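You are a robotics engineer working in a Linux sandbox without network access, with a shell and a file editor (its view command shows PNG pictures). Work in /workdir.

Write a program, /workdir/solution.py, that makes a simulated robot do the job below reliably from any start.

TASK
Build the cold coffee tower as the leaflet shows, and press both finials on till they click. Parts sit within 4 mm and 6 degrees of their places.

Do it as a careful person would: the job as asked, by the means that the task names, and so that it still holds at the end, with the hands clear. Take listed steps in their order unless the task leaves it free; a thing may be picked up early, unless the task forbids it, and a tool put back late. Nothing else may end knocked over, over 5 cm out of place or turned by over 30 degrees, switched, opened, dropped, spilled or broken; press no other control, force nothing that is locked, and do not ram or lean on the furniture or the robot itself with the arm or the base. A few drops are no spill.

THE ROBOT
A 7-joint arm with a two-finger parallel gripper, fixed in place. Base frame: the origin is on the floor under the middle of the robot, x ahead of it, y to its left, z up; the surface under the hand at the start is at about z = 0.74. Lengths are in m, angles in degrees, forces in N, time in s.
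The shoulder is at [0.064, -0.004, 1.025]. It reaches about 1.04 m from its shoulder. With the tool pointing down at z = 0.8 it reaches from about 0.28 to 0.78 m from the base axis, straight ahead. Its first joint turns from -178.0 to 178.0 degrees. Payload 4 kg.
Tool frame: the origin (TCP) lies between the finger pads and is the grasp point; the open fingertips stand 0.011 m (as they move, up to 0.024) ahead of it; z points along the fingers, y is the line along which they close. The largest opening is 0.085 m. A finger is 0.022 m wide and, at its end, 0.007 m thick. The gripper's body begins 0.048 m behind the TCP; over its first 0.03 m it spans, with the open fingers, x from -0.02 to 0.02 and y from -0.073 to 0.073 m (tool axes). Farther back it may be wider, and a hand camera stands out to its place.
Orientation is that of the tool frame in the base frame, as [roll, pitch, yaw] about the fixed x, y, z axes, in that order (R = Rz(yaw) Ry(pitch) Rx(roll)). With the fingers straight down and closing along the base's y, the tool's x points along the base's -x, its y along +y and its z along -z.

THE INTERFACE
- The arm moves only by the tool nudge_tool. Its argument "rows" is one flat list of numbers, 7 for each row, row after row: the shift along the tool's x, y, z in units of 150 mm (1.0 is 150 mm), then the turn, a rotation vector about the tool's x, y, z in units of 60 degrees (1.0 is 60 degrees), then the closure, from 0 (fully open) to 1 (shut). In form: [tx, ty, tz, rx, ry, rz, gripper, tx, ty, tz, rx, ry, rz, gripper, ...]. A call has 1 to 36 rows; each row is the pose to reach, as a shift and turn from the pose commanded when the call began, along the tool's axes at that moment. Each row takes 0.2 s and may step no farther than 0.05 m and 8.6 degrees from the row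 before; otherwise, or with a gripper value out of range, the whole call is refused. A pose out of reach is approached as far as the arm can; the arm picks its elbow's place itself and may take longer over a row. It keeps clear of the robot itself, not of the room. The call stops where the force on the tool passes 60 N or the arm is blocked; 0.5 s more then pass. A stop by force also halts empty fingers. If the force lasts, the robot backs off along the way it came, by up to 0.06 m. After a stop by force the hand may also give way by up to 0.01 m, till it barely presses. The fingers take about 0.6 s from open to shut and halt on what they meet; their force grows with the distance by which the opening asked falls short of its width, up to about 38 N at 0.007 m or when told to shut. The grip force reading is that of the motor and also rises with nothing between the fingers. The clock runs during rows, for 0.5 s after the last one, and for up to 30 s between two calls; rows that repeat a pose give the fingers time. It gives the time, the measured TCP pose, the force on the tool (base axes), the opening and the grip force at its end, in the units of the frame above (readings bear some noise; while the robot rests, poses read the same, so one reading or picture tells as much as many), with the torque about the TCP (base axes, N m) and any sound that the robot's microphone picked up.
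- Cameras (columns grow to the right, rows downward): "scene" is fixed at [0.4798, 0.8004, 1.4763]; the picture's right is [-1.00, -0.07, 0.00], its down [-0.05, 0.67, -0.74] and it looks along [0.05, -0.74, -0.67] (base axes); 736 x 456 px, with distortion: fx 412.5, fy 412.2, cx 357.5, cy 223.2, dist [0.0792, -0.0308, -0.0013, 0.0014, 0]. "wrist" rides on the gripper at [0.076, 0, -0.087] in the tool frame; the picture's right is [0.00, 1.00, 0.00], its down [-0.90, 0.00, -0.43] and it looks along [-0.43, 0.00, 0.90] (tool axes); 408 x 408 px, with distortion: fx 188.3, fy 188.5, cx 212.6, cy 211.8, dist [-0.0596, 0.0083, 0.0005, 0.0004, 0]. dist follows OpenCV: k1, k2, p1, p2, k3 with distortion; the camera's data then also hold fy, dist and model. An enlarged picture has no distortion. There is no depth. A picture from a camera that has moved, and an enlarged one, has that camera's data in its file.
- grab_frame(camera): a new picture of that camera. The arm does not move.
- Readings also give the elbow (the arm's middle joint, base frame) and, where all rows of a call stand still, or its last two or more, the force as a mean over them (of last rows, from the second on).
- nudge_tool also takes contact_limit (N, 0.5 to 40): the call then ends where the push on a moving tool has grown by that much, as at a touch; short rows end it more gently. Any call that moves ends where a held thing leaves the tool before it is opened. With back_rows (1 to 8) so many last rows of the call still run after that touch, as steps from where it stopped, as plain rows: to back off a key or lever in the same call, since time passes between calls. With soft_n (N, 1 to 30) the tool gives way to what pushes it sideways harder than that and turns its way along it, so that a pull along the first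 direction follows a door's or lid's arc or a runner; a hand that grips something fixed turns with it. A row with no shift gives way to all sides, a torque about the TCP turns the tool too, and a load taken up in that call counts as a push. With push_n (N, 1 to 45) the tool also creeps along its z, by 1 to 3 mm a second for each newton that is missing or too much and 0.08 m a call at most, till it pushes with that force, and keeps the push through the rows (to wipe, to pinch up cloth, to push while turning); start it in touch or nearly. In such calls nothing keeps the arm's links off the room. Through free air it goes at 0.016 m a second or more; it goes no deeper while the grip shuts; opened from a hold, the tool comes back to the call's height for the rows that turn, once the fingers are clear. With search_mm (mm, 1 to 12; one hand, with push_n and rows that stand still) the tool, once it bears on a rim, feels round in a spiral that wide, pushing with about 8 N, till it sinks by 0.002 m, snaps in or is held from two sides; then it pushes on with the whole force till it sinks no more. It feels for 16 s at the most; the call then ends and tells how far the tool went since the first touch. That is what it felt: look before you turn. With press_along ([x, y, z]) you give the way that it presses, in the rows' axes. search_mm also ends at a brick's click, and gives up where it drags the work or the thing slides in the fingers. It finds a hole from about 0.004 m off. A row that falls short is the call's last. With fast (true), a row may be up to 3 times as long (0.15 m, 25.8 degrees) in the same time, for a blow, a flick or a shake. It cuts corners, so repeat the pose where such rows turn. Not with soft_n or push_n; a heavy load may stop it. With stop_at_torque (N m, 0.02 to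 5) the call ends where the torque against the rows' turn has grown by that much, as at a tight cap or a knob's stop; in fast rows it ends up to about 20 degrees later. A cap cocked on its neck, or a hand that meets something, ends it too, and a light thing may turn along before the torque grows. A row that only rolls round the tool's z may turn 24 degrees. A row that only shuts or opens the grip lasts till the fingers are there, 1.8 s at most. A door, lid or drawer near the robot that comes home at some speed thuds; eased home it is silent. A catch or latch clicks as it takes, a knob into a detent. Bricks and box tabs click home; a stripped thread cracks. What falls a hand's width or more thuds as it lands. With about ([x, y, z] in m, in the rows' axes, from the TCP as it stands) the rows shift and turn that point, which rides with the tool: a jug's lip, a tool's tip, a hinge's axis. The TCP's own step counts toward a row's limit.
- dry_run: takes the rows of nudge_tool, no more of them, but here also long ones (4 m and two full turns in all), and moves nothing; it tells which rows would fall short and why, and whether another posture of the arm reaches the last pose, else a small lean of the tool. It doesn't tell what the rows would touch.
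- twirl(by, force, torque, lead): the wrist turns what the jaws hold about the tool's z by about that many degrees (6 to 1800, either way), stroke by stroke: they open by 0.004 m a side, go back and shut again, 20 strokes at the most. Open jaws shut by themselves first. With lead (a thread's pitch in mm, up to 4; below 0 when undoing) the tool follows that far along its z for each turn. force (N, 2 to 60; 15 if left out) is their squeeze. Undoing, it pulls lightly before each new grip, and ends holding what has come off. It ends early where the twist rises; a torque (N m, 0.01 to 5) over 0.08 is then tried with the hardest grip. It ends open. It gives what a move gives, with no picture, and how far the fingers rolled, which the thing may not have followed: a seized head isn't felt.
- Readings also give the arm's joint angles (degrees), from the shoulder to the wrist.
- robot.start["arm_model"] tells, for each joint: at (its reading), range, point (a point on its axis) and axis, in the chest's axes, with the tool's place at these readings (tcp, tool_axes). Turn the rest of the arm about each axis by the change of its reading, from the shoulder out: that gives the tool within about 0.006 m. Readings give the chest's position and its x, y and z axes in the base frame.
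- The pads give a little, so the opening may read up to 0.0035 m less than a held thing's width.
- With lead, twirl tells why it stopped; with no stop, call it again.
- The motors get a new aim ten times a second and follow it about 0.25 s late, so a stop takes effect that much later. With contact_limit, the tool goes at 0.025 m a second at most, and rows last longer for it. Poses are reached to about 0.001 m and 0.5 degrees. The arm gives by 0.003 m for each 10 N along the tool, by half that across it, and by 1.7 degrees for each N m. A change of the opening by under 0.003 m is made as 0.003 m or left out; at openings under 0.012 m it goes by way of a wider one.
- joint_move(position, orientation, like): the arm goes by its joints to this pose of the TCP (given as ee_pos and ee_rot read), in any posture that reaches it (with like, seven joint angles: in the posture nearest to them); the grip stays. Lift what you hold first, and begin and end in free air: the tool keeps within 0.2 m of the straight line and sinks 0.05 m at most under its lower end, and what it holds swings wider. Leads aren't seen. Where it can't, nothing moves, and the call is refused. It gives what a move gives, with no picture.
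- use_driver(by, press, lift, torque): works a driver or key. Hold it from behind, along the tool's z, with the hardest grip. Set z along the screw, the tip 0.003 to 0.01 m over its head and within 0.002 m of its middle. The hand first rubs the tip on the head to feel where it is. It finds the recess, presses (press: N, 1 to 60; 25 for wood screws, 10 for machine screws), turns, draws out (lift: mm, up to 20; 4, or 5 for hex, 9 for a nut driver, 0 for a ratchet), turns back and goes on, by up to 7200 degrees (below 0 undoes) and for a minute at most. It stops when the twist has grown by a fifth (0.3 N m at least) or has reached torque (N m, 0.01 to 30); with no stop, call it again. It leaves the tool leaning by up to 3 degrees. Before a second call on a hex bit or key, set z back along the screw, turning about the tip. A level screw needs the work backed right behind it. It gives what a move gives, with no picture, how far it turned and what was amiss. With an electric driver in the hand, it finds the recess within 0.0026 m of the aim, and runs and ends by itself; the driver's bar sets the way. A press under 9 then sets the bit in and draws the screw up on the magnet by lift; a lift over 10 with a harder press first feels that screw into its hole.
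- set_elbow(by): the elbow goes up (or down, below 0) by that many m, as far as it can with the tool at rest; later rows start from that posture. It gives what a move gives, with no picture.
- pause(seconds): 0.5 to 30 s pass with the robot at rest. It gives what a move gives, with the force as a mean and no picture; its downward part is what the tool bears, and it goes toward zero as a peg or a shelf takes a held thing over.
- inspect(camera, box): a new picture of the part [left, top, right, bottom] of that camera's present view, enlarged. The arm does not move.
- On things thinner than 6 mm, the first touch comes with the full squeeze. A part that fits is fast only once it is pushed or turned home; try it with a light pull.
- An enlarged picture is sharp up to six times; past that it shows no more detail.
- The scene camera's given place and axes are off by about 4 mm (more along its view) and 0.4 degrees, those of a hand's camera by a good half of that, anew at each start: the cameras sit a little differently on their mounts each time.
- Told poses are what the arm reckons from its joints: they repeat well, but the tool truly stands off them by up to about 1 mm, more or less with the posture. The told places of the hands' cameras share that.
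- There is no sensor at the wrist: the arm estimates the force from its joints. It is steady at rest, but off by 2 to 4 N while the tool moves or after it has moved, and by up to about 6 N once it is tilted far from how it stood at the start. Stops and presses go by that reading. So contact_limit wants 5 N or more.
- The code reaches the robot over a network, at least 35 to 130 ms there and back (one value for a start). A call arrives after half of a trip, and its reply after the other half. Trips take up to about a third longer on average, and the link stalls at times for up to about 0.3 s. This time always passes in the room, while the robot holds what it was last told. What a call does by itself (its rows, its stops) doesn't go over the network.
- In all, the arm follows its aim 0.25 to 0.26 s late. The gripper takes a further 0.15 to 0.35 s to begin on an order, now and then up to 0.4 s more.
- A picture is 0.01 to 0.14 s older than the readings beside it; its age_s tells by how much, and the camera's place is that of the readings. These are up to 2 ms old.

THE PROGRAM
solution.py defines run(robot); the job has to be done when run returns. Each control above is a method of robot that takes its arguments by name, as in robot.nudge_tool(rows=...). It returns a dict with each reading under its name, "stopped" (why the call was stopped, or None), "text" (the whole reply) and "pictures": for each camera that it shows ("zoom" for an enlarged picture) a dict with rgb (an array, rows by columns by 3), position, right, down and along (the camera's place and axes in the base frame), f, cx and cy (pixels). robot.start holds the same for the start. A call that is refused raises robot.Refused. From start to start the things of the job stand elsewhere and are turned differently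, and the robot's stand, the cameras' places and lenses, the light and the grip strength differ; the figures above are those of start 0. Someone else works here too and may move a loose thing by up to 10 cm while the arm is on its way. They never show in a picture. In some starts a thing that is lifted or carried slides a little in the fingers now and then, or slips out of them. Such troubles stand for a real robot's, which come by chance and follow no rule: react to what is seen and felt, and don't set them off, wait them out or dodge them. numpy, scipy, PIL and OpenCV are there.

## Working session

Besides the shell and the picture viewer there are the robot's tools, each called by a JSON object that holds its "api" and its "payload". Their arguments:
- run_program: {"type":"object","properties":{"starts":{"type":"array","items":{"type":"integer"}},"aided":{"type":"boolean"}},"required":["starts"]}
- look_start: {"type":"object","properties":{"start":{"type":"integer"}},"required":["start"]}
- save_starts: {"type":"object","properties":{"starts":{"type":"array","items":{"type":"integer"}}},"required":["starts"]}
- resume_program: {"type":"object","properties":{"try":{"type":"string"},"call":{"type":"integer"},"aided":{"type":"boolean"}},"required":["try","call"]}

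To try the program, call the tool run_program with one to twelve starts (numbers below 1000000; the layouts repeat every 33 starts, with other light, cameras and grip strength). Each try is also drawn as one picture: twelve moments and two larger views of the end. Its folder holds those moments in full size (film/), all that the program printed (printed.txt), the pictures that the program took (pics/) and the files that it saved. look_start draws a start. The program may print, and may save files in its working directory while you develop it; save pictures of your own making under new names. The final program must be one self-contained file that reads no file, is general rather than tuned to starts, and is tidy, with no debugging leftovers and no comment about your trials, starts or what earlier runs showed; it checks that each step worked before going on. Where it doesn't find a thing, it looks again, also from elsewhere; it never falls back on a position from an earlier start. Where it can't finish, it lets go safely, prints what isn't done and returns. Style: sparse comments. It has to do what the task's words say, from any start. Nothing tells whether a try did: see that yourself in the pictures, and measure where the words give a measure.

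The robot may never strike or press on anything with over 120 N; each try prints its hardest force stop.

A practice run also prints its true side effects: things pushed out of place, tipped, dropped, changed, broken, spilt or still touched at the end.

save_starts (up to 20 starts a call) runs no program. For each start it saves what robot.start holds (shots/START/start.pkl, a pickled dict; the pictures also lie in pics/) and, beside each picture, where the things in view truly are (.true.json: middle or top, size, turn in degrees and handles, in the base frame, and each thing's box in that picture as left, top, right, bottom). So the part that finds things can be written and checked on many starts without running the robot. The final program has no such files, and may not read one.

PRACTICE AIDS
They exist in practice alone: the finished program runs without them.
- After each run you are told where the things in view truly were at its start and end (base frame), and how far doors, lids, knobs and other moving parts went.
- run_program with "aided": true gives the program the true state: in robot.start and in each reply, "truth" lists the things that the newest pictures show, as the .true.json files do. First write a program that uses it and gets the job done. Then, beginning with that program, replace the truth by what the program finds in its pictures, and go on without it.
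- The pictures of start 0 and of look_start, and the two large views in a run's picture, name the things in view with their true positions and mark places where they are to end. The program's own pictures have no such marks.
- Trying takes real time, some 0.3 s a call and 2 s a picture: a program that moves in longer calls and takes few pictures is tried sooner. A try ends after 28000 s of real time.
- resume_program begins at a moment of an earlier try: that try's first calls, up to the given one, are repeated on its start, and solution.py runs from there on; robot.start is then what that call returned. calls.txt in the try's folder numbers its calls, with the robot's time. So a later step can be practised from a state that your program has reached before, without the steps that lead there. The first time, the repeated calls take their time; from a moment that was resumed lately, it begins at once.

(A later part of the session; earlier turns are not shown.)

{"api": "run_program", "payload": {"starts": [8,12,27,15,9,17,6,30], "aided": true}}

```text
start 8: the program ran to its end; ended at 727 s after 397 calls; force stops 0; side effects: none; picture: runs/016_start8/film.png
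truly, at the start (base frame, m): tower base middle [0.509, 0.031, 0.76], turned 5.0 degrees; medium post middle [0.608, 0.335, 0.812], turned -87.0 degrees; medium post middle [0.61, 0.285, 0.812], turned -87.0 degrees; tower shelf middle [0.442, 0.189, 0.746], turned 2.0 degrees; short post middle [0.563, 0.3, 0.751], turned 176.0 degrees; short post middle [0.55, 0.139, 0.751], turned 119.0 degrees; tower shelf middle [0.423, 0.284, 0.746], turned 2.0 degrees; long post middle [0.603, 0.434, 0.824], turned -87.0 degrees; long post middle [0.605, 0.384, 0.824], turned -87.0 degrees; tower shelf middle [0.462, 0.379, 0.746], turned 4.0 degrees; small carafe middle [0.445, -0.293, 0.776], turned -163.0 degrees; china funnel middle [0.342, -0.275, 0.766], turned -55.0 degrees; amber beaker middle [0.469, -0.21, 0.767], turned 93.0 degrees; grounds basket middle [0.346, -0.012, 0.768], turned -114.0 degrees; spreader disc middle [0.74, -0.352, 0.748], turned -171.0 degrees; drip valve middle [0.563, -0.463, 0.764], turned 109.0 degrees
truly, at the end (base frame, m): tower base middle [0.509, 0.031, 0.76], turned 5.0 degrees; medium post middle [0.579, 0.037, 0.822], turned -94.0 degrees; medium post middle [0.439, 0.025, 0.822], turned -59.0 degrees; tower shelf middle [0.509, 0.031, 0.858], turned 5.0 degrees; short post middle [0.579, 0.037, 0.904], turned 68.0 degrees; short post middle [0.439, 0.024, 0.904], turned -109.0 degrees; tower shelf middle [0.509, 0.031, 1.047], turned 5.0 degrees; long post middle [0.579, 0.037, 0.998], turned -135.0 degrees; long post middle [0.439, 0.024, 0.998], turned -92.0 degrees; tower shelf middle [0.509, 0.031, 0.92], turned 5.0 degrees; small carafe middle [0.509, 0.031, 0.798], turned -137.0 degrees; china funnel middle [0.509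, 0.031, 0.864], turned -43.0 degrees; amber beaker middle [0.51, 0.03, 0.949], turned 103.0 degrees; grounds basket middle [0.511, 0.029, 0.971], turned -119.0 degrees; spreader disc middle [0.512, 0.029, 1.001], turned -94.0 degrees; drip valve middle [0.51, 0.03, 1.05], turned 121.0 degrees
shelf: the hand met something at the shelf

start 12: the program ran to its end; ended at 937 s after 509 calls; force stops 0; side effects: none; picture: runs/016_start12/film.png
truly, at the start (base frame, m): tower base middle [0.567, -0.066, 0.76], turned -88.0 degrees; medium post middle [0.678, 0.299, 0.812], turned -87.0 degrees; medium post middle [0.68, 0.249, 0.812], turned -87.0 degrees; tower shelf middle [0.522, 0.11, 0.746], turned -1.0 degrees; short post middle [0.761, 0.171, 0.751], turned 116.0 degrees; short post middle [0.402, 0.044, 0.78], turned -21.0 degrees; tower shelf middle [0.502, 0.193, 0.746], turned 3.0 degrees; long post middle [0.673, 0.399, 0.824], turned -87.0 degrees; long post middle [0.676, 0.349, 0.824], turned -87.0 degrees; tower shelf middle [0.453, 0.352, 0.746], turned 7.0 degrees; small carafe middle [0.72, -0.082, 0.776], turned -170.0 degrees; china funnel middle [0.72, -0.189, 0.758], turned 112.0 degrees; amber beaker middle [0.744, -0.42, 0.778], turned 71.0 degrees; grounds basket middle [0.5, -0.224, 0.768], turned -157.0 degrees; spreader disc middle [0.446, -0.481, 0.748], turned 82.0 degrees; drip valve middle [0.552, -0.397, 0.764], turned -111.0 degrees
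truly, at the end (base frame, m): tower base middle [0.567, -0.066, 0.76], turned -88.0 degrees; medium post middle [0.564, 0.004, 0.822], turned -99.0 degrees; medium post middle [0.57, -0.137, 0.822], turned -88.0 degrees; tower shelf middle [0.566, -0.066, 1.047], turned -88.0 degrees; short post middle [0.564, 0.004, 0.904], turned 131.0 degrees; tower shelf middle [0.566, -0.066, 0.92], turned -87.0 degrees; long post middle [0.564, 0.004, 0.998], turned -156.0 degrees; long post middle [0.569, -0.137, 0.998], turned -90.0 degrees; tower shelf middle [0.566, -0.067, 0.858], turned -88.0 degrees; small carafe middle [0.566, -0.067, 0.798], turned -133.0 degrees; china funnel middle [0.566, -0.066, 0.864], turned -150.0 degrees; amber beaker middle [0.566, -0.066, 0.949], turned 66.0 degrees; grounds basket middle [0.565, -0.067, 0.971], turned -128.0 degrees; spreader disc middle [0.564, -0.068, 1.001], turned 152.0 degrees; drip valve middle [0.566, -0.066, 1.05], turned -84.0 degrees; water flask middle [0.565, -0.066, 1.1], turned -93.0 degrees
shelf: stopped in row 6: the held thing left the tool; the commanded pose is now the measured one
short post: stopped in row 5: the held thing left the tool; the commanded pose is now the measured one
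shelf: stopped in row 6: the held thing left the tool; the commanded pose is now the measured one

start 27: the program ran to its end; ended at 739 s after 404 calls; force stops 0; side effects: none; picture: runs/016_start27/film.png
truly, at the start (base frame, m): tower base middle [0.497, -0.119, 0.76], turned -87.0 degrees; medium post middle [0.65, 0.167, 0.812], turned -83.0 degrees; medium post middle [0.657, 0.118, 0.812], turned -83.0 degrees; tower shelf middle [0.425, 0.041, 0.746], turned 3.0 degrees; short post middle [0.301, -0.041, 0.78], turned 5.0 degrees; short post middle [0.372, 0.051, 0.792], turned 172.0 degrees; tower shelf middle [0.66, 0.391, 0.746], turned 159.0 degrees; long post middle [0.638, 0.266, 0.824], turned -83.0 degrees; long post middle [0.644, 0.217, 0.824], turned -83.0 degrees; tower shelf middle [0.409, 0.195, 0.746], turned -72.0 degrees; small carafe middle [0.416, -0.491, 0.776], turned -79.0 degrees; china funnel middle [0.361, -0.388, 0.766], turned -10.0 degrees; amber beaker middle [0.727, -0.31, 0.767], turned -91.0 degrees; grounds basket middle [0.51, -0.415, 0.768], turned -87.0 degrees; spreader disc middle [0.353, -0.229, 0.748], turned -57.0 degrees; drip valve middle [0.497, -0.281, 0.764], turned -110.0 degrees
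truly, at the end (base frame, m): tower base middle [0.497, -0.119, 0.76], turned -87.0 degrees; medium post middle [0.494, -0.05, 0.822], turned -145.0 degrees; medium post middle [0.501, -0.189, 0.822], turned -141.0 degrees; tower shelf middle [0.498, -0.12, 0.92], turned -87.0 degrees; short post middle [0.494, -0.05, 0.904], turned -32.0 degrees; short post middle [0.501, -0.19, 0.904], turned 154.0 degrees; tower shelf middle [0.498, -0.12, 1.047], turned 93.0 degrees; long post middle [0.495, -0.05, 0.998], turned -142.0 degrees; long post middle [0.501, -0.189, 0.998], turned -153.0 degrees; tower shelf middle [0.498, -0.12, 0.858], turned -87.0 degrees; small carafe middle [0.499, -0.119, 0.798], turned -56.0 degrees; china funnel middle [0.498, -0.12, 0.864], turned 39.0 degrees; amber beaker middle [0.499, -0.12, 0.949], turned -136.0 degrees; grounds basket middle [0.5, -0.121, 0.971], turned -69.0 degrees; spreader disc middle [0.5, -0.121, 1.001], turned -9.0 degrees; drip valve middle [0.499, -0.12, 1.05], turned -118.0 degrees
flask: stopped in row 6: the held thing left the tool; the commanded pose is now the measured one

start 15: the program ran to its end; ended at 767 s after 413 calls; force stops 0; side effects: none; picture: runs/016_start15/film.png
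truly, at the start (base frame, m): tower base middle [0.458, -0.065, 0.76], turned 0.0 degrees; medium post middle [0.559, 0.327, 0.812], turned -82.0 degrees; medium post middle [0.566, 0.278, 0.812], turned -82.0 degrees; tower shelf middle [0.55, 0.085, 0.746], turned 174.0 degrees; short post middle [0.318, 0.196, 0.78], turned 158.0 degrees; short post middle [0.504, 0.013, 0.763], turned 169.0 degrees; tower shelf middle [0.348, 0.154, 0.746], turned -1.0 degrees; long post middle [0.544, 0.426, 0.824], turned -82.0 degrees; long post middle [0.552, 0.377, 0.824], turned -82.0 degrees; tower shelf middle [0.402, 0.262, 0.746], turned -6.0 degrees; small carafe middle [0.408, -0.211, 0.776], turned -20.0 degrees; china funnel middle [0.351, 0.064, 0.766], turned -178.0 degrees; amber beaker middle [0.47, -0.41, 0.778], turned 55.0 degrees; grounds basket middle [0.294, -0.056, 0.768], turned 97.0 degrees; spreader disc middle [0.363, -0.402, 0.748], turned -87.0 degrees; drip valve middle [0.352, -0.489, 0.764], turned 70.0 degrees
truly, at the end (base frame, m): tower base middle [0.458, -0.065, 0.76], turned 0.0 degrees; medium post middle [0.528, -0.065, 0.822], turned -126.0 degrees; medium post middle [0.388, -0.065, 0.822], turned -126.0 degrees; tower shelf middle [0.458, -0.065, 0.858], turned -180.0 degrees; short post middle [0.389, -0.065, 0.904], turned 152.0 degrees; short post middle [0.528, -0.064, 0.904], turned 157.0 degrees; tower shelf middle [0.458, -0.065, 1.047], turned 1.0 degrees; long post middle [0.528, -0.064, 0.998], turned -101.0 degrees; long post middle [0.389, -0.065, 0.998], turned -121.0 degrees; tower shelf middle [0.458, -0.065, 0.92], turned 1.0 degrees; small carafe middle [0.457, -0.065, 0.798], turned -29.0 degrees; china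 funnel middle [0.458, -0.066, 0.864], turned -158.0 degrees; amber beaker middle [0.458, -0.065, 0.949], turned 83.0 degrees; grounds basket middle [0.458, -0.064, 0.971], turned 117.0 degrees; spreader disc middle [0.458, -0.065, 1.001], turned -38.0 degrees; drip valve middle [0.458, -0.065, 1.05], turned 151.0 degrees
valve: the fingers missed the valve

start 9: the program ran to its end; ended at 785 s after 444 calls; force stops 0; side effects: none; picture: runs/016_start9/film.png
truly, at the start (base frame, m): tower base middle [0.468, -0.009, 0.76], turned -90.0 degrees; medium post middle [0.547, 0.339, 0.812], turned -88.0 degrees; medium post middle [0.549, 0.289, 0.812], turned -88.0 degrees; tower shelf middle [0.326, 0.005, 0.746], turned 68.0 degrees; short post middle [0.318, 0.036, 0.792], turned -167.0 degrees; short post middle [0.316, 0.296, 0.78], turned -132.0 degrees; tower shelf middle [0.342, 0.215, 0.746], turned -11.0 degrees; long post middle [0.544, 0.438, 0.824], turned -88.0 degrees; long post middle [0.546, 0.389, 0.824], turned -88.0 degrees; tower shelf middle [0.45, 0.424, 0.746], turned -86.0 degrees; small carafe middle [0.597, -0.08, 0.776], turned -180.0 degrees; china funnel middle [0.386, -0.295, 0.766], turned 6.0 degrees; amber beaker middle [0.333, -0.034, 0.79], turned 57.0 degrees; grounds basket middle [0.371, -0.502, 0.768], turned 11.0 degrees; spreader disc middle [0.25, -0.168, 0.748], turned -131.0 degrees; drip valve middle [0.417, -0.219, 0.764], turned 155.0 degrees
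truly, at the end (base frame, m): tower base middle [0.468, -0.009, 0.76], turned -90.0 degrees; medium post middle [0.468, 0.061, 0.822], turned -97.0 degrees; medium post middle [0.468, -0.079, 0.822], turned -160.0 degrees; tower shelf middle [0.468, -0.009, 1.047], turned 90.0 degrees; short post middle [0.468, -0.079, 0.904], turned 160.0 degrees; short post middle [0.468, 0.061, 0.904], turned -175.0 degrees; tower shelf middle [0.468, -0.009, 0.92], turned -90.0 degrees; long post middle [0.468, -0.079, 0.998], turned -106.0 degrees; long post middle [0.469, 0.061, 0.998], turned -162.0 degrees; tower shelf middle [0.468, -0.009, 0.858], turned -90.0 degrees; small carafe middle [0.467, -0.009, 0.798], turned -150.0 degrees; china funnel middle [0.468, -0.009, 0.864], turned 25.0 degrees; amber beaker middle [0.469, -0.01, 0.949], turned 48.0 degrees; grounds basket middle [0.468, -0.011, 0.971], turned 46.0 degrees; spreader disc middle [0.469, -0.01, 1.001], turned -66.0 degrees; drip valve middle [0.469, -0.01, 1.05], turned -116.0 degrees
shelf: stopped in row 4: the held thing left the tool; the commanded pose is now the measured one
shelf: stopped in row 4: the held thing left the tool; the commanded pose is now the measured one
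flask: the hand met something at the flask
lid: stopped in row 11: the held thing left the tool; the commanded pose is now the measured one

start 17: the program ran to its end; ended at 652 s after 370 calls; force stops 0; side effects: none; picture: runs/016_start17/film.png
truly, at the start (base frame, m): tower base middle [0.44, 0.029, 0.76], turned -161.0 degrees; medium post middle [0.533, 0.383, 0.812], turned -92.0 degrees; medium post middle [0.531, 0.333, 0.812], turned -92.0 degrees; tower shelf middle [0.287, 0.2, 0.746], turned -3.0 degrees; short post middle [0.202, 0.309, 0.78], turned -32.0 degrees; short post middle [0.37, 0.455, 0.78], turned 175.0 degrees; tower shelf middle [0.31, 0.289, 0.746], turned 4.0 degrees; long post middle [0.536, 0.483, 0.824], turned -92.0 degrees; long post middle [0.534, 0.433, 0.824], turned -92.0 degrees; tower shelf middle [0.365, 0.549, 0.746], turned 167.0 degrees; small carafe middle [0.253, -0.063, 0.776], turned 80.0 degrees; china funnel middle [0.575, -0.134, 0.766], turned 166.0 degrees; amber beaker middle [0.584, -0.373, 0.778], turned -100.0 degrees; grounds basket middle [0.302, -0.416, 0.768], turned 46.0 degrees; spreader disc middle [0.31, -0.165, 0.748], turned 131.0 degrees; drip valve middle [0.561, -0.278, 0.756], turned 16.0 degrees
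truly, at the end (base frame, m): tower base middle [0.44, 0.029, 0.76], turned -161.0 degrees; medium post middle [0.507, 0.052, 0.822], turned -108.0 degrees; medium post middle [0.374, 0.007, 0.822], turned -152.0 degrees; tower shelf middle [0.441, 0.029, 1.047], turned 19.0 degrees; short post middle [0.507, 0.052, 0.904], turned -45.0 degrees; short post middle [0.374, 0.007, 0.904], turned 147.0 degrees; tower shelf middle [0.441, 0.029, 0.92], turned 19.0 degrees; long post middle [0.507, 0.052, 0.998], turned -89.0 degrees; long post middle [0.375, 0.007, 0.998], turned 171.0 degrees; tower shelf middle [0.44, 0.03, 0.858], turned 19.0 degrees; small carafe middle [0.44, 0.029, 0.798], turned 93.0 degrees; china funnel middle [0.44, 0.029, 0.864], turned -174.0 degrees; amber beaker middle [0.441, 0.029, 0.949], turned -95.0 degrees; grounds basket middle [0.442, 0.029, 0.971], turned 68.0 degrees; spreader disc middle [0.443, 0.029, 1.001], turned -154.0 degrees; drip valve middle [0.442, 0.03, 1.05], turned 61.0 degrees

start 6: the program ran to its end; ended at 527 s after 292 calls; force stops 0; side effects: none; picture: runs/016_start6/film.png
truly, at the start (base frame, m): tower base middle [0.442, -0.061, 0.76], turned 2.0 degrees; medium post middle [0.549, 0.21, 0.812], turned -92.0 degrees; medium post middle [0.547, 0.16, 0.812], turned -92.0 degrees; tower shelf middle [0.39, 0.071, 0.746], turned 0.0 degrees; short post middle [0.582, -0.142, 0.78], turned -41.0 degrees; short post middle [0.64, 0.351, 0.78], turned -9.0 degrees; tower shelf middle [0.401, 0.152, 0.746], turned -1.0 degrees; long post middle [0.552, 0.31, 0.824], turned -92.0 degrees; long post middle [0.55, 0.26, 0.824], turned -92.0 degrees; tower shelf middle [0.387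, 0.228, 0.746], turned -1.0 degrees; small carafe middle [0.288, -0.236, 0.776], turned 57.0 degrees; china funnel middle [0.283, -0.143, 0.766], turned 133.0 degrees; amber beaker middle [0.541, -0.29, 0.795], turned 68.0 degrees; grounds basket middle [0.396, -0.282, 0.768], turned 170.0 degrees; spreader disc middle [0.305, -0.342, 0.748], turned -176.0 degrees; drip valve middle [0.391, -0.388, 0.764], turned -129.0 degrees
truly, at the end (base frame, m): tower base middle [0.442, -0.061, 0.76], turned 2.0 degrees; medium post middle [0.512, -0.058, 0.822], turned -112.0 degrees; medium post middle [0.372, -0.064, 0.822], turned -166.0 degrees; tower shelf middle [0.442, -0.062, 0.858], turned 2.0 degrees; short post middle [0.372, -0.064, 0.904], turned -36.0 degrees; short post middle [0.513, -0.059, 0.904], turned -72.0 degrees; tower shelf middle [0.442, -0.062, 1.047], turned 2.0 degrees; long post middle [0.513, -0.059, 0.998], turned -159.0 degrees; long post middle [0.373, -0.064, 0.998], turned -173.0 degrees; tower shelf middle [0.442, -0.062, 0.92], turned 2.0 degrees; small carafe middle [0.442, -0.062, 0.798], turned 74.0 degrees; china funnel middle [0.442, -0.063, 0.864], turned 155.0 degrees; amber beaker middle [0.443, -0.063, 0.949], turned 85.0 degrees; grounds basket middle [0.443, -0.063, 0.971], turned -125.0 degrees; spreader disc middle [0.444, -0.064, 1.001], turned -103.0 degrees; drip valve middle [0.391, -0.388, 0.764], turned -129.0 degrees
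finial: no way to take the finial
finial: no way to take the finial
finial: no way to take the finial
finial: no way to take the finial
finial: no way to take the finial
finial: no way to take the finial
finial: no way to take the finial
finial: no way to take the finial
finial: no way to take the finial
finial: no way to take the finial
finial: no way to take the finial
finial: no way to take the finial
finial: no way to take the finial
finial: no way to take the finial
finial: no way to take the finial
finial: no way to take the finial
finial: no way to take the finial
finial: no way to take the finial
finial: no way to take the finial
finial: no way to take the finial
STUCK the finial failed too often

start 30: the program ran to its end; ended at 756 s after 402 calls; force stops 0; side effects: none; picture: runs/016_start30/film.png
truly, at the start (base frame, m): tower base middle [0.612, 0.001, 0.76], turned -175.0 degrees; medium post middle [0.637, 0.318, 0.812], turned -87.0 degrees; medium post middle [0.639, 0.268, 0.812], turned -87.0 degrees; tower shelf middle [0.475, 0.165, 0.746], turned -176.0 degrees; short post middle [0.599, 0.125, 0.78], turned 147.0 degrees; short post middle [0.348, 0.262, 0.78], turned -177.0 degrees; tower shelf middle [0.491, 0.256, 0.746], turned -9.0 degrees; long post middle [0.632, 0.418, 0.824], turned -87.0 degrees; long post middle [0.635, 0.368, 0.824], turned -87.0 degrees; tower shelf middle [0.452, 0.451, 0.746], turned -77.0 degrees; small carafe middle [0.459, -0.163, 0.776], turned 77.0 degrees; china funnel middle [0.448, -0.055, 0.766], turned -129.0 degrees; amber beaker middle [0.526, -0.145, 0.767], turned -92.0 degrees; grounds basket middle [0.492, -0.357, 0.768], turned -4.0 degrees; spreader disc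 middle [0.804, -0.323, 0.748], turned -150.0 degrees; drip valve middle [0.404, -0.479, 0.764], turned 83.0 degrees
truly, at the end (base frame, m): tower base middle [0.612, 0.001, 0.76], turned -175.0 degrees; medium post middle [0.682, 0.007, 0.822], turned -132.0 degrees; medium post middle [0.542, -0.005, 0.822], turned -147.0 degrees; tower shelf middle [0.612, 0.001, 0.858], turned -175.0 degrees; short post middle [0.542, -0.004, 0.904], turned 134.0 degrees; short post middle [0.681, 0.008, 0.904], turned 176.0 degrees; tower shelf middle [0.611, 0.002, 1.047], turned 5.0 degrees; long post middle [0.681, 0.007, 0.998], turned -118.0 degrees; long post middle [0.542, -0.004, 0.998], turned -156.0 degrees; tower shelf middle [0.612, 0.002, 0.92], turned -175.0 degrees; small carafe middle [0.611, 0.001, 0.798], turned 111.0 degrees; china funnel middle [0.612, 0.001, 0.864], turned -90.0 degrees; amber beaker middle [0.611, 0.002, 0.949], turned -57.0 degrees; grounds basket middle [0.61, 0.002, 0.971], turned 22.0 degrees; spreader disc middle [0.61, 0.001, 1.001], turned -127.0 degrees; drip valve middle [0.61, 0.002, 1.05], turned 90.0 degrees
funnel: something has been moved
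```

```bash
cd /workdir; for s in 8 12 27 15 9 17 6 30; do echo "== $s"; grep -E "TROUBLE|text|END|STUCK|Trace|pressed|absent|seek|found|draw in|search" runs/016_start$s/log.txt | cut -c1-170 | uniq -f1 | head -50; done
```

```text
== 8
179  draw in [0.08 0. 0. ] 0.07
195  seek ['short post'] [0.564 0.299 0.751] 0.06288261171537356
201  found short post [0.564 0.299 0.751] 89 0.5 3.58 0.31 7529
201  seek ['short post'] [0.55 0.138 0.751] 0.06288261171537356
208  found short post [0.55 0.138 0.75 ] 90 0.43 3.44 0.36 7765
293 TROUBLE the hand met something at the shelf
293  seek ['shelf'] [0.424 0.284 0.76 ] 0.16
301  found shelf [0.367 0.255 0.745] 1 0.68 3.0 0.66 6877
330  seek ['beaker'] [ 0.469 -0.211 0.767] 0.07418651895221781
336  found beaker [ 0.469 -0.211 0.766] 90 0.29 3.51 0.4 15392
384  draw in [ 0.04 -0.07 0. ] 0.08
502  draw in [0.08 0. 0. ] 0.09
519  seek ['finial'] [0.283 0.345 0.751] 0.04187999515348362
527  found finial [0.283 0.345 0.75 ] 88 0.45 2.81 0.3 6827
527  seek ['finial'] [0.695 0.257 0.751] 0.04187999515348362
536  found finial [0.695 0.256 0.751] 87 0.28 3.84 0.9 6977
577  text: heard: snap
577  pressed top [ 0.9 -0. -0.5] [-2.9 -0.3 22. ] True lean 0
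599  draw in [0.11 0. 0. ] 0.0
618  text: heard: snap
618  pressed [-0.1 0.2 -3.1] [-5.4 -0.5 13.6] True
698  draw in [0.05 0. 0. ] 0.1
727 END 20 2 real 1392 cpu 89
== 12
162  text: heard: thud | stopped in row 6: the held thing left the tool; the commanded pose is now the measured one
162 TROUBLE stopped in row 6: the held thing left the tool; the commanded pose is now the measured one
163  seek ['shelf'] [0.46 0.344 0.76 ] 0.16
169  found shelf [0.451 0.354 0.745] 0 0.54 3.36 0.45 6480
200  seek ['funnel'] [ 0.719 -0.188 0.758] 0.06457263734624641
206  found funnel [ 0.719 -0.188 0.758] 56 0.42 2.49 0.79 11142
240  seek ['short post'] [0.76 0.171 0.751] 0.06288261171537356
249  found short post [0.761 0.171 0.75 ] 90 0.34 3.8 0.19 7368
265  draw in [0.1 0.05 0. ] 0.08
267  text: stopped in row 5: the held thing left the tool; the commanded pose is now the measured one
267 TROUBLE stopped in row 5: the held thing left the tool; the commanded pose is now the measured one
268  seek ['short post'] [0.469 0.084 0.76 ] 0.16
273  found short post [0.415 0.07 0.75 ] 88 0.36 3.31 0.41 1066
273  seek ['short post'] [0.415 0.07 0.752] 0.06288261171537356
281  found short post [0.415 0.071 0.751] 90 0.33 3.52 0.28 7482
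318  seek ['short post'] [0.4 0.34 0.751] 0.06288261171537356
326  found short post [0.397 0.341 0.75 ] 90 0.38 3.6 0.27 7468
343  draw in [0.08 0. 0. ] 0.07
417  seek ['short post'] [0.4 0.34 0.751] 0.06288261171537356
424  found short post [0.397 0.342 0.749] 89 0.38 3.65 0.26 7911
438  draw in [0.08 0. 0. ] 0.07
486  text: stopped in row 6: the held thing left the tool; the commanded pose is now the measured one
486 TROUBLE stopped in row 6: the held thing left the tool; the commanded pose is now the measured one
488  seek ['shelf'] [0.502 0.194 0.76 ] 0.16
493  found shelf [0.499 0.196 0.745] 1 0.55 3.75 0.18 6658
699  seek ['finial'] [0.605 0.454 0.751] 0.04187999515348362
708  found finial [0.605 0.454 0.75 ] 88 0.32 3.95 0.04 6761
708  seek ['finial'] [0.859 0.335 0.751] 0.04187999515348362
718  found finial [0.859 0.335 0.75 ] 90 0.32 3.98 0.08 6784
734  draw in [-0.1 0.06 0. ] 0.07
765  text: heard: snap
765  pressed top [ 0.1 0.6 -0.3] [-0.3 0.1 16.5] True lean 0
796  pressed [-0.7 -0.7 -3.1] [-2.5 -1.2 16. ] False
814  text: heard: snap
814  pressed top [ 0.6 0.2 -0.5] [ 0.6 -1.4 17.3] True lean 0
851  seek ['flask'] [ 0.367 -0.424 0.773] 0.07725454951624611
858  found flask [ 0.367 -0.425 0.772] 59 0.23 3.51 0.15 15957
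878  draw in [0.11 0. 0. ] 0.04
936 END 20 2 real 1627 cpu 114
== 27
182  draw in [0.08 0. 0. ] 0.08
212  draw in [0.07 0.04 0. ] 0.1
241  draw in [0.1 0.05 0. ] 0.02
286  seek ['beaker'] [ 0.728 -0.31 0.767] 0.07418651895221781
292  found beaker [ 0.727 -0.311 0.767] 90 0.24 3.58 0.25 16537
324  seek ['beaker'] [ 0.36 -0.38 0.767] 0.07418651895221781
330  found beaker [ 0.361 -0.38 0.765] 90 0.25 3.55 0.44 15780
345  draw in [0.07 0.04 0. ] 0.08
410  draw in [ 0.07 -0.04 0. ] 0.08
506  seek ['finial'] [0.558 0.186 0.751] 0.04187999515348362
514  found finial [0.558 0.185 0.75 ] 88 0.32 3.79 0.68 6846
514  seek ['finial'] [0.291 0.015 0.751] 0.04187999515348362
525  found finial [0.291 0.015 0.751] 89 0.32 3.48 1.02 6868
574  text: heard: snap
574  pressed top [ 0.2 -0.3 -0.6] [-0.4 -0.8 20. ] True lean 0
592  draw in [0.1 0.05 0. ] 0.02
607  text: heard: snap
607  pressed [-0.3 -0.6 -0.7] [-0.7 1.6 25.3] True
667  text: stopped in row 6: the held thing left the tool; the commanded pose is now the measured one
667 TROUBLE stopped in row 6: the held thing left the tool; the commanded pose is now the measured one
668  seek ['flask'] [ 0.518 -0.524 0.76 ] 0.16
675  found flask [ 0.518 -0.525 0.779] 0 0.28 3.74 0.31 3333
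739 END 20 2 real 1406 cpu 92
== 15
196  seek ['short post'] [0.503 0.014 0.763] 0.06288261171537356
201  found short post [0.503 0.014 0.763] 71 0.34 3.37 0.24 7699
216  draw in [0.08 0. 0. ] 0.08
469  seek ['finial'] [0.308 0.356 0.751] 0.04187999515348362
478  found finial [0.309 0.356 0.752] 89 0.33 3.91 0.06 6751
478  seek ['finial'] [0.397 0.453 0.751] 0.04187999515348362
486  found finial [0.397 0.454 0.751] 88 0.3 4.02 0.04 6792
529  text: heard: snap
529  pressed top [ 0.6 0. -0.6] [-0.8 0.6 22.1] True lean 0
548  draw in [0.08 0. 0. ] 0.08
564  text: heard: snap
564  pressed [-0.3 -1.2 0.1] [ 0.5 -0.3 22.5] True
594 TROUBLE the fingers missed the valve
594  seek ['valve'] [ 0.352 -0.489 0.76 ] 0.16
601  found valve [ 0.401 -0.468 0.764] 180 0.47 3.52 0.16 1570
601  seek ['valve'] [ 0.401 -0.468 0.764] 0.059930412156464
608  found valve [ 0.402 -0.468 0.763] 180 0.4 4.0 0.02 9415
642  seek ['valve'] [ 0.3 -0.4 0.763] 0.059930412156464
647  found valve [ 0.296 -0.4 0.764] 92 0.28 3.7 0.18 9538
665  draw in [0.08 0. 0. ] 0.07
732  draw in [0.08 0. 0. ] 0.08
767 END 20 2 real 1458 cpu 98
== 9
206  draw in [0.06 0.1 0. ] 0.09
234  draw in [0.08 0. 0. ] 0.09
266  text: stopped in row 4: the held thing left the tool; the commanded pose is now the measured one
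266 TROUBLE stopped in row 4: the held thing left the tool; the commanded pose is now the measured one
268  seek ['shelf'] [0.342 0.215 0.76 ] 0.16
274  found shelf [0.341 0.215 0.746] 0 0.6 3.76 0.21 6700
371  draw in [0.11 0. 0. ] 0.02
459  text: stopped in row 4: the held thing left the tool; the commanded pose is now the measured one
459 TROUBLE stopped in row 4: the held thing left the tool; the commanded pose is now the measured one
480  seek ['shelf'] [0.33 0.015 0.76 ] 0.16
487  found shelf [0.326 0.008 0.745] 1 0.54 3.92 0.13 6393
514  seek ['finial'] [0.646 0.129 0.751] 0.04187999515348362
522  found finial [0.646 0.128 0.75 ] 88 0.36 3.92 1.04 6866
522  seek ['finial'] [0.3 0.404 0.751] 0.04187999515348362
530  found finial [0.3 0.404 0.75 ] 90 0.31 3.68 0.2 6937
547  draw in [0.08 0. 0. ] 0.08
574  text: heard: snap
574  pressed top [ 0.7 0. -0.8] [-1. -2.2 20.1] True lean 0
606  text: heard: snap
606  pressed [-0.2 0.9 -2. ] [ 0. 2.7 21.7] True
648  seek ['flask'] [ 0.654 -0.204 0.773] 0.07725454951624611
656  found flask [ 0.654 -0.205 0.772] 58 0.26 3.37 0.23 16142
678 TROUBLE the hand met something at the flask
678  seek ['flask'] [ 0.654 -0.205 0.76 ] 0.16
686  found flask [ 0.654 -0.205 0.771] 58 0.24 3.71 0.19 3711
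686  seek ['flask'] [ 0.654 -0.205 0.773] 0.07725454951624611
693  found flask [ 0.654 -0.205 0.772] 58 0.22 3.68 0.23 16079
740  text: heard: thud | stopped in row 11: the held thing left the tool; the commanded pose is now the measured one
740 TROUBLE stopped in row 11: the held thing left the tool; the commanded pose is now the measured one
741  seek ['lid'] [ 0.349 -0.258 0.76 ] 0.16
746  found lid [ 0.308 -0.291 0.754] 1 0.45 3.64 0.28 2153
758  draw in [0.08 0. 0. ] 0.08
785 END 20 2 real 1431 cpu 101
== 17
74  draw in [0.08 0. 0. ] 0.07
244  draw in [0.11 0. 0. ] 0.02
440  draw in [0.05 0. 0. ] 0.1
456  seek ['finial'] [0.371 0.354 0.756] 0.04187999515348362
465  found finial [0.37 0.357 0.75 ] 88 0.37 4.01 0.07 6691
465  seek ['finial'] [0.288 0.375 0.751] 0.04187999515348362
472  found finial [0.289 0.375 0.75 ] 90 0.33 3.85 0.15 6707
511  text: heard: snap
511  pressed top [ 0.8 -0.1 -0.4] [-2.5 -1.6 23. ] True lean 0
530  draw in [0.05 0. 0. ] 0.11
545  text: heard: snap
545  pressed [ 0.1 0.8 -0.6] [-5. 0.1 18.9] True
551  seek ['valve'] [ 0.561 -0.277 0.757] 0.059930412156464
560  found valve [ 0.561 -0.278 0.756] 53 0.42 3.57 0.52 11487
652 END 20 2 real 1384 cpu 79
== 6
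74  draw in [0.1 0.05 0. ] 0.06
183  draw in [ 0.1 -0.06 0. ] 0.06
359  draw in [0.1 0.05 0. ] 0.08
461  seek ['finial'] [0.317 0.322 0.751] 0.04187999515348362
470  found finial [0.318 0.323 0.751] 89 0.33 4.0 0.05 6963
470  seek ['finial'] [ 0.259 -0.001 0.751] 0.04187999515348362
479  found finial [ 0.259 -0.001 0.75 ] 88 0.33 3.85 0.13 6964
495  draw in [0.08 0. 0. ] 0.09
523  text: heard: snap
523  pressed top [ 0.8 -0.2 -0.6] [-0.4 0.6 24.3] True lean 0
527 TROUBLE no way to take the finial
527 STUCK the finial failed too often
527 END 16 1 real 2868 cpu 1802
== 30
178  absent beaker [ 0.525 -0.144 0.767] 4.14 1262
178 TROUBLE something has been moved
178  seek ['beaker'] [ 0.525 -0.144 0.76 ] 0.16
184  found beaker [ 0.588 -0.109 0.775] 46 0.27 3.64 0.12 3638
256  draw in [0.11 0. 0. ] 0.02
304  seek ['beaker'] [ 0.588 -0.109 0.776] 0.07418651895221781
310  found beaker [ 0.589 -0.11 0.776] 46 0.23 3.35 0.48 15017
486  seek ['finial'] [0.364 0.31 0.751] 0.04187999515348362
494  found finial [0.365 0.31 0.751] 89 0.39 3.69 0.19 6710
494  seek ['finial'] [0.81 0.298 0.752] 0.04187999515348362
504  found finial [0.81 0.298 0.751] 89 0.32 3.93 0.09 6625
522  draw in [0.11 0. 0. ] 0.04
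554  text: heard: snap
554  pressed top [ 0.5 -0.5 -0.2] [-0.5 -0.5 17.9] True lean 0
574  draw in [-0.05 0. 0. ] 0.1
591  seek ['finial'] [0.44 0.2 0.751] 0.04187999515348362
596  found finial [0.442 0.201 0.751] 87 0.41 3.83 0.74 6643
625  text: heard: snap
625  pressed [ 0.3 -1. 1.1] [-3.7 -0.8 22.5] True
649  draw in [0.08 0. 0. ] 0.08
667  seek ['flask'] [ 0.536 -0.402 0.769] 0.07725454951624611
674  found flask [ 0.536 -0.402 0.768] 91 0.3 3.93 0.14 15612
733  draw in [0.08 0. 0. ] 0.1
756 END 20 2 real 1402 cpu 96
```

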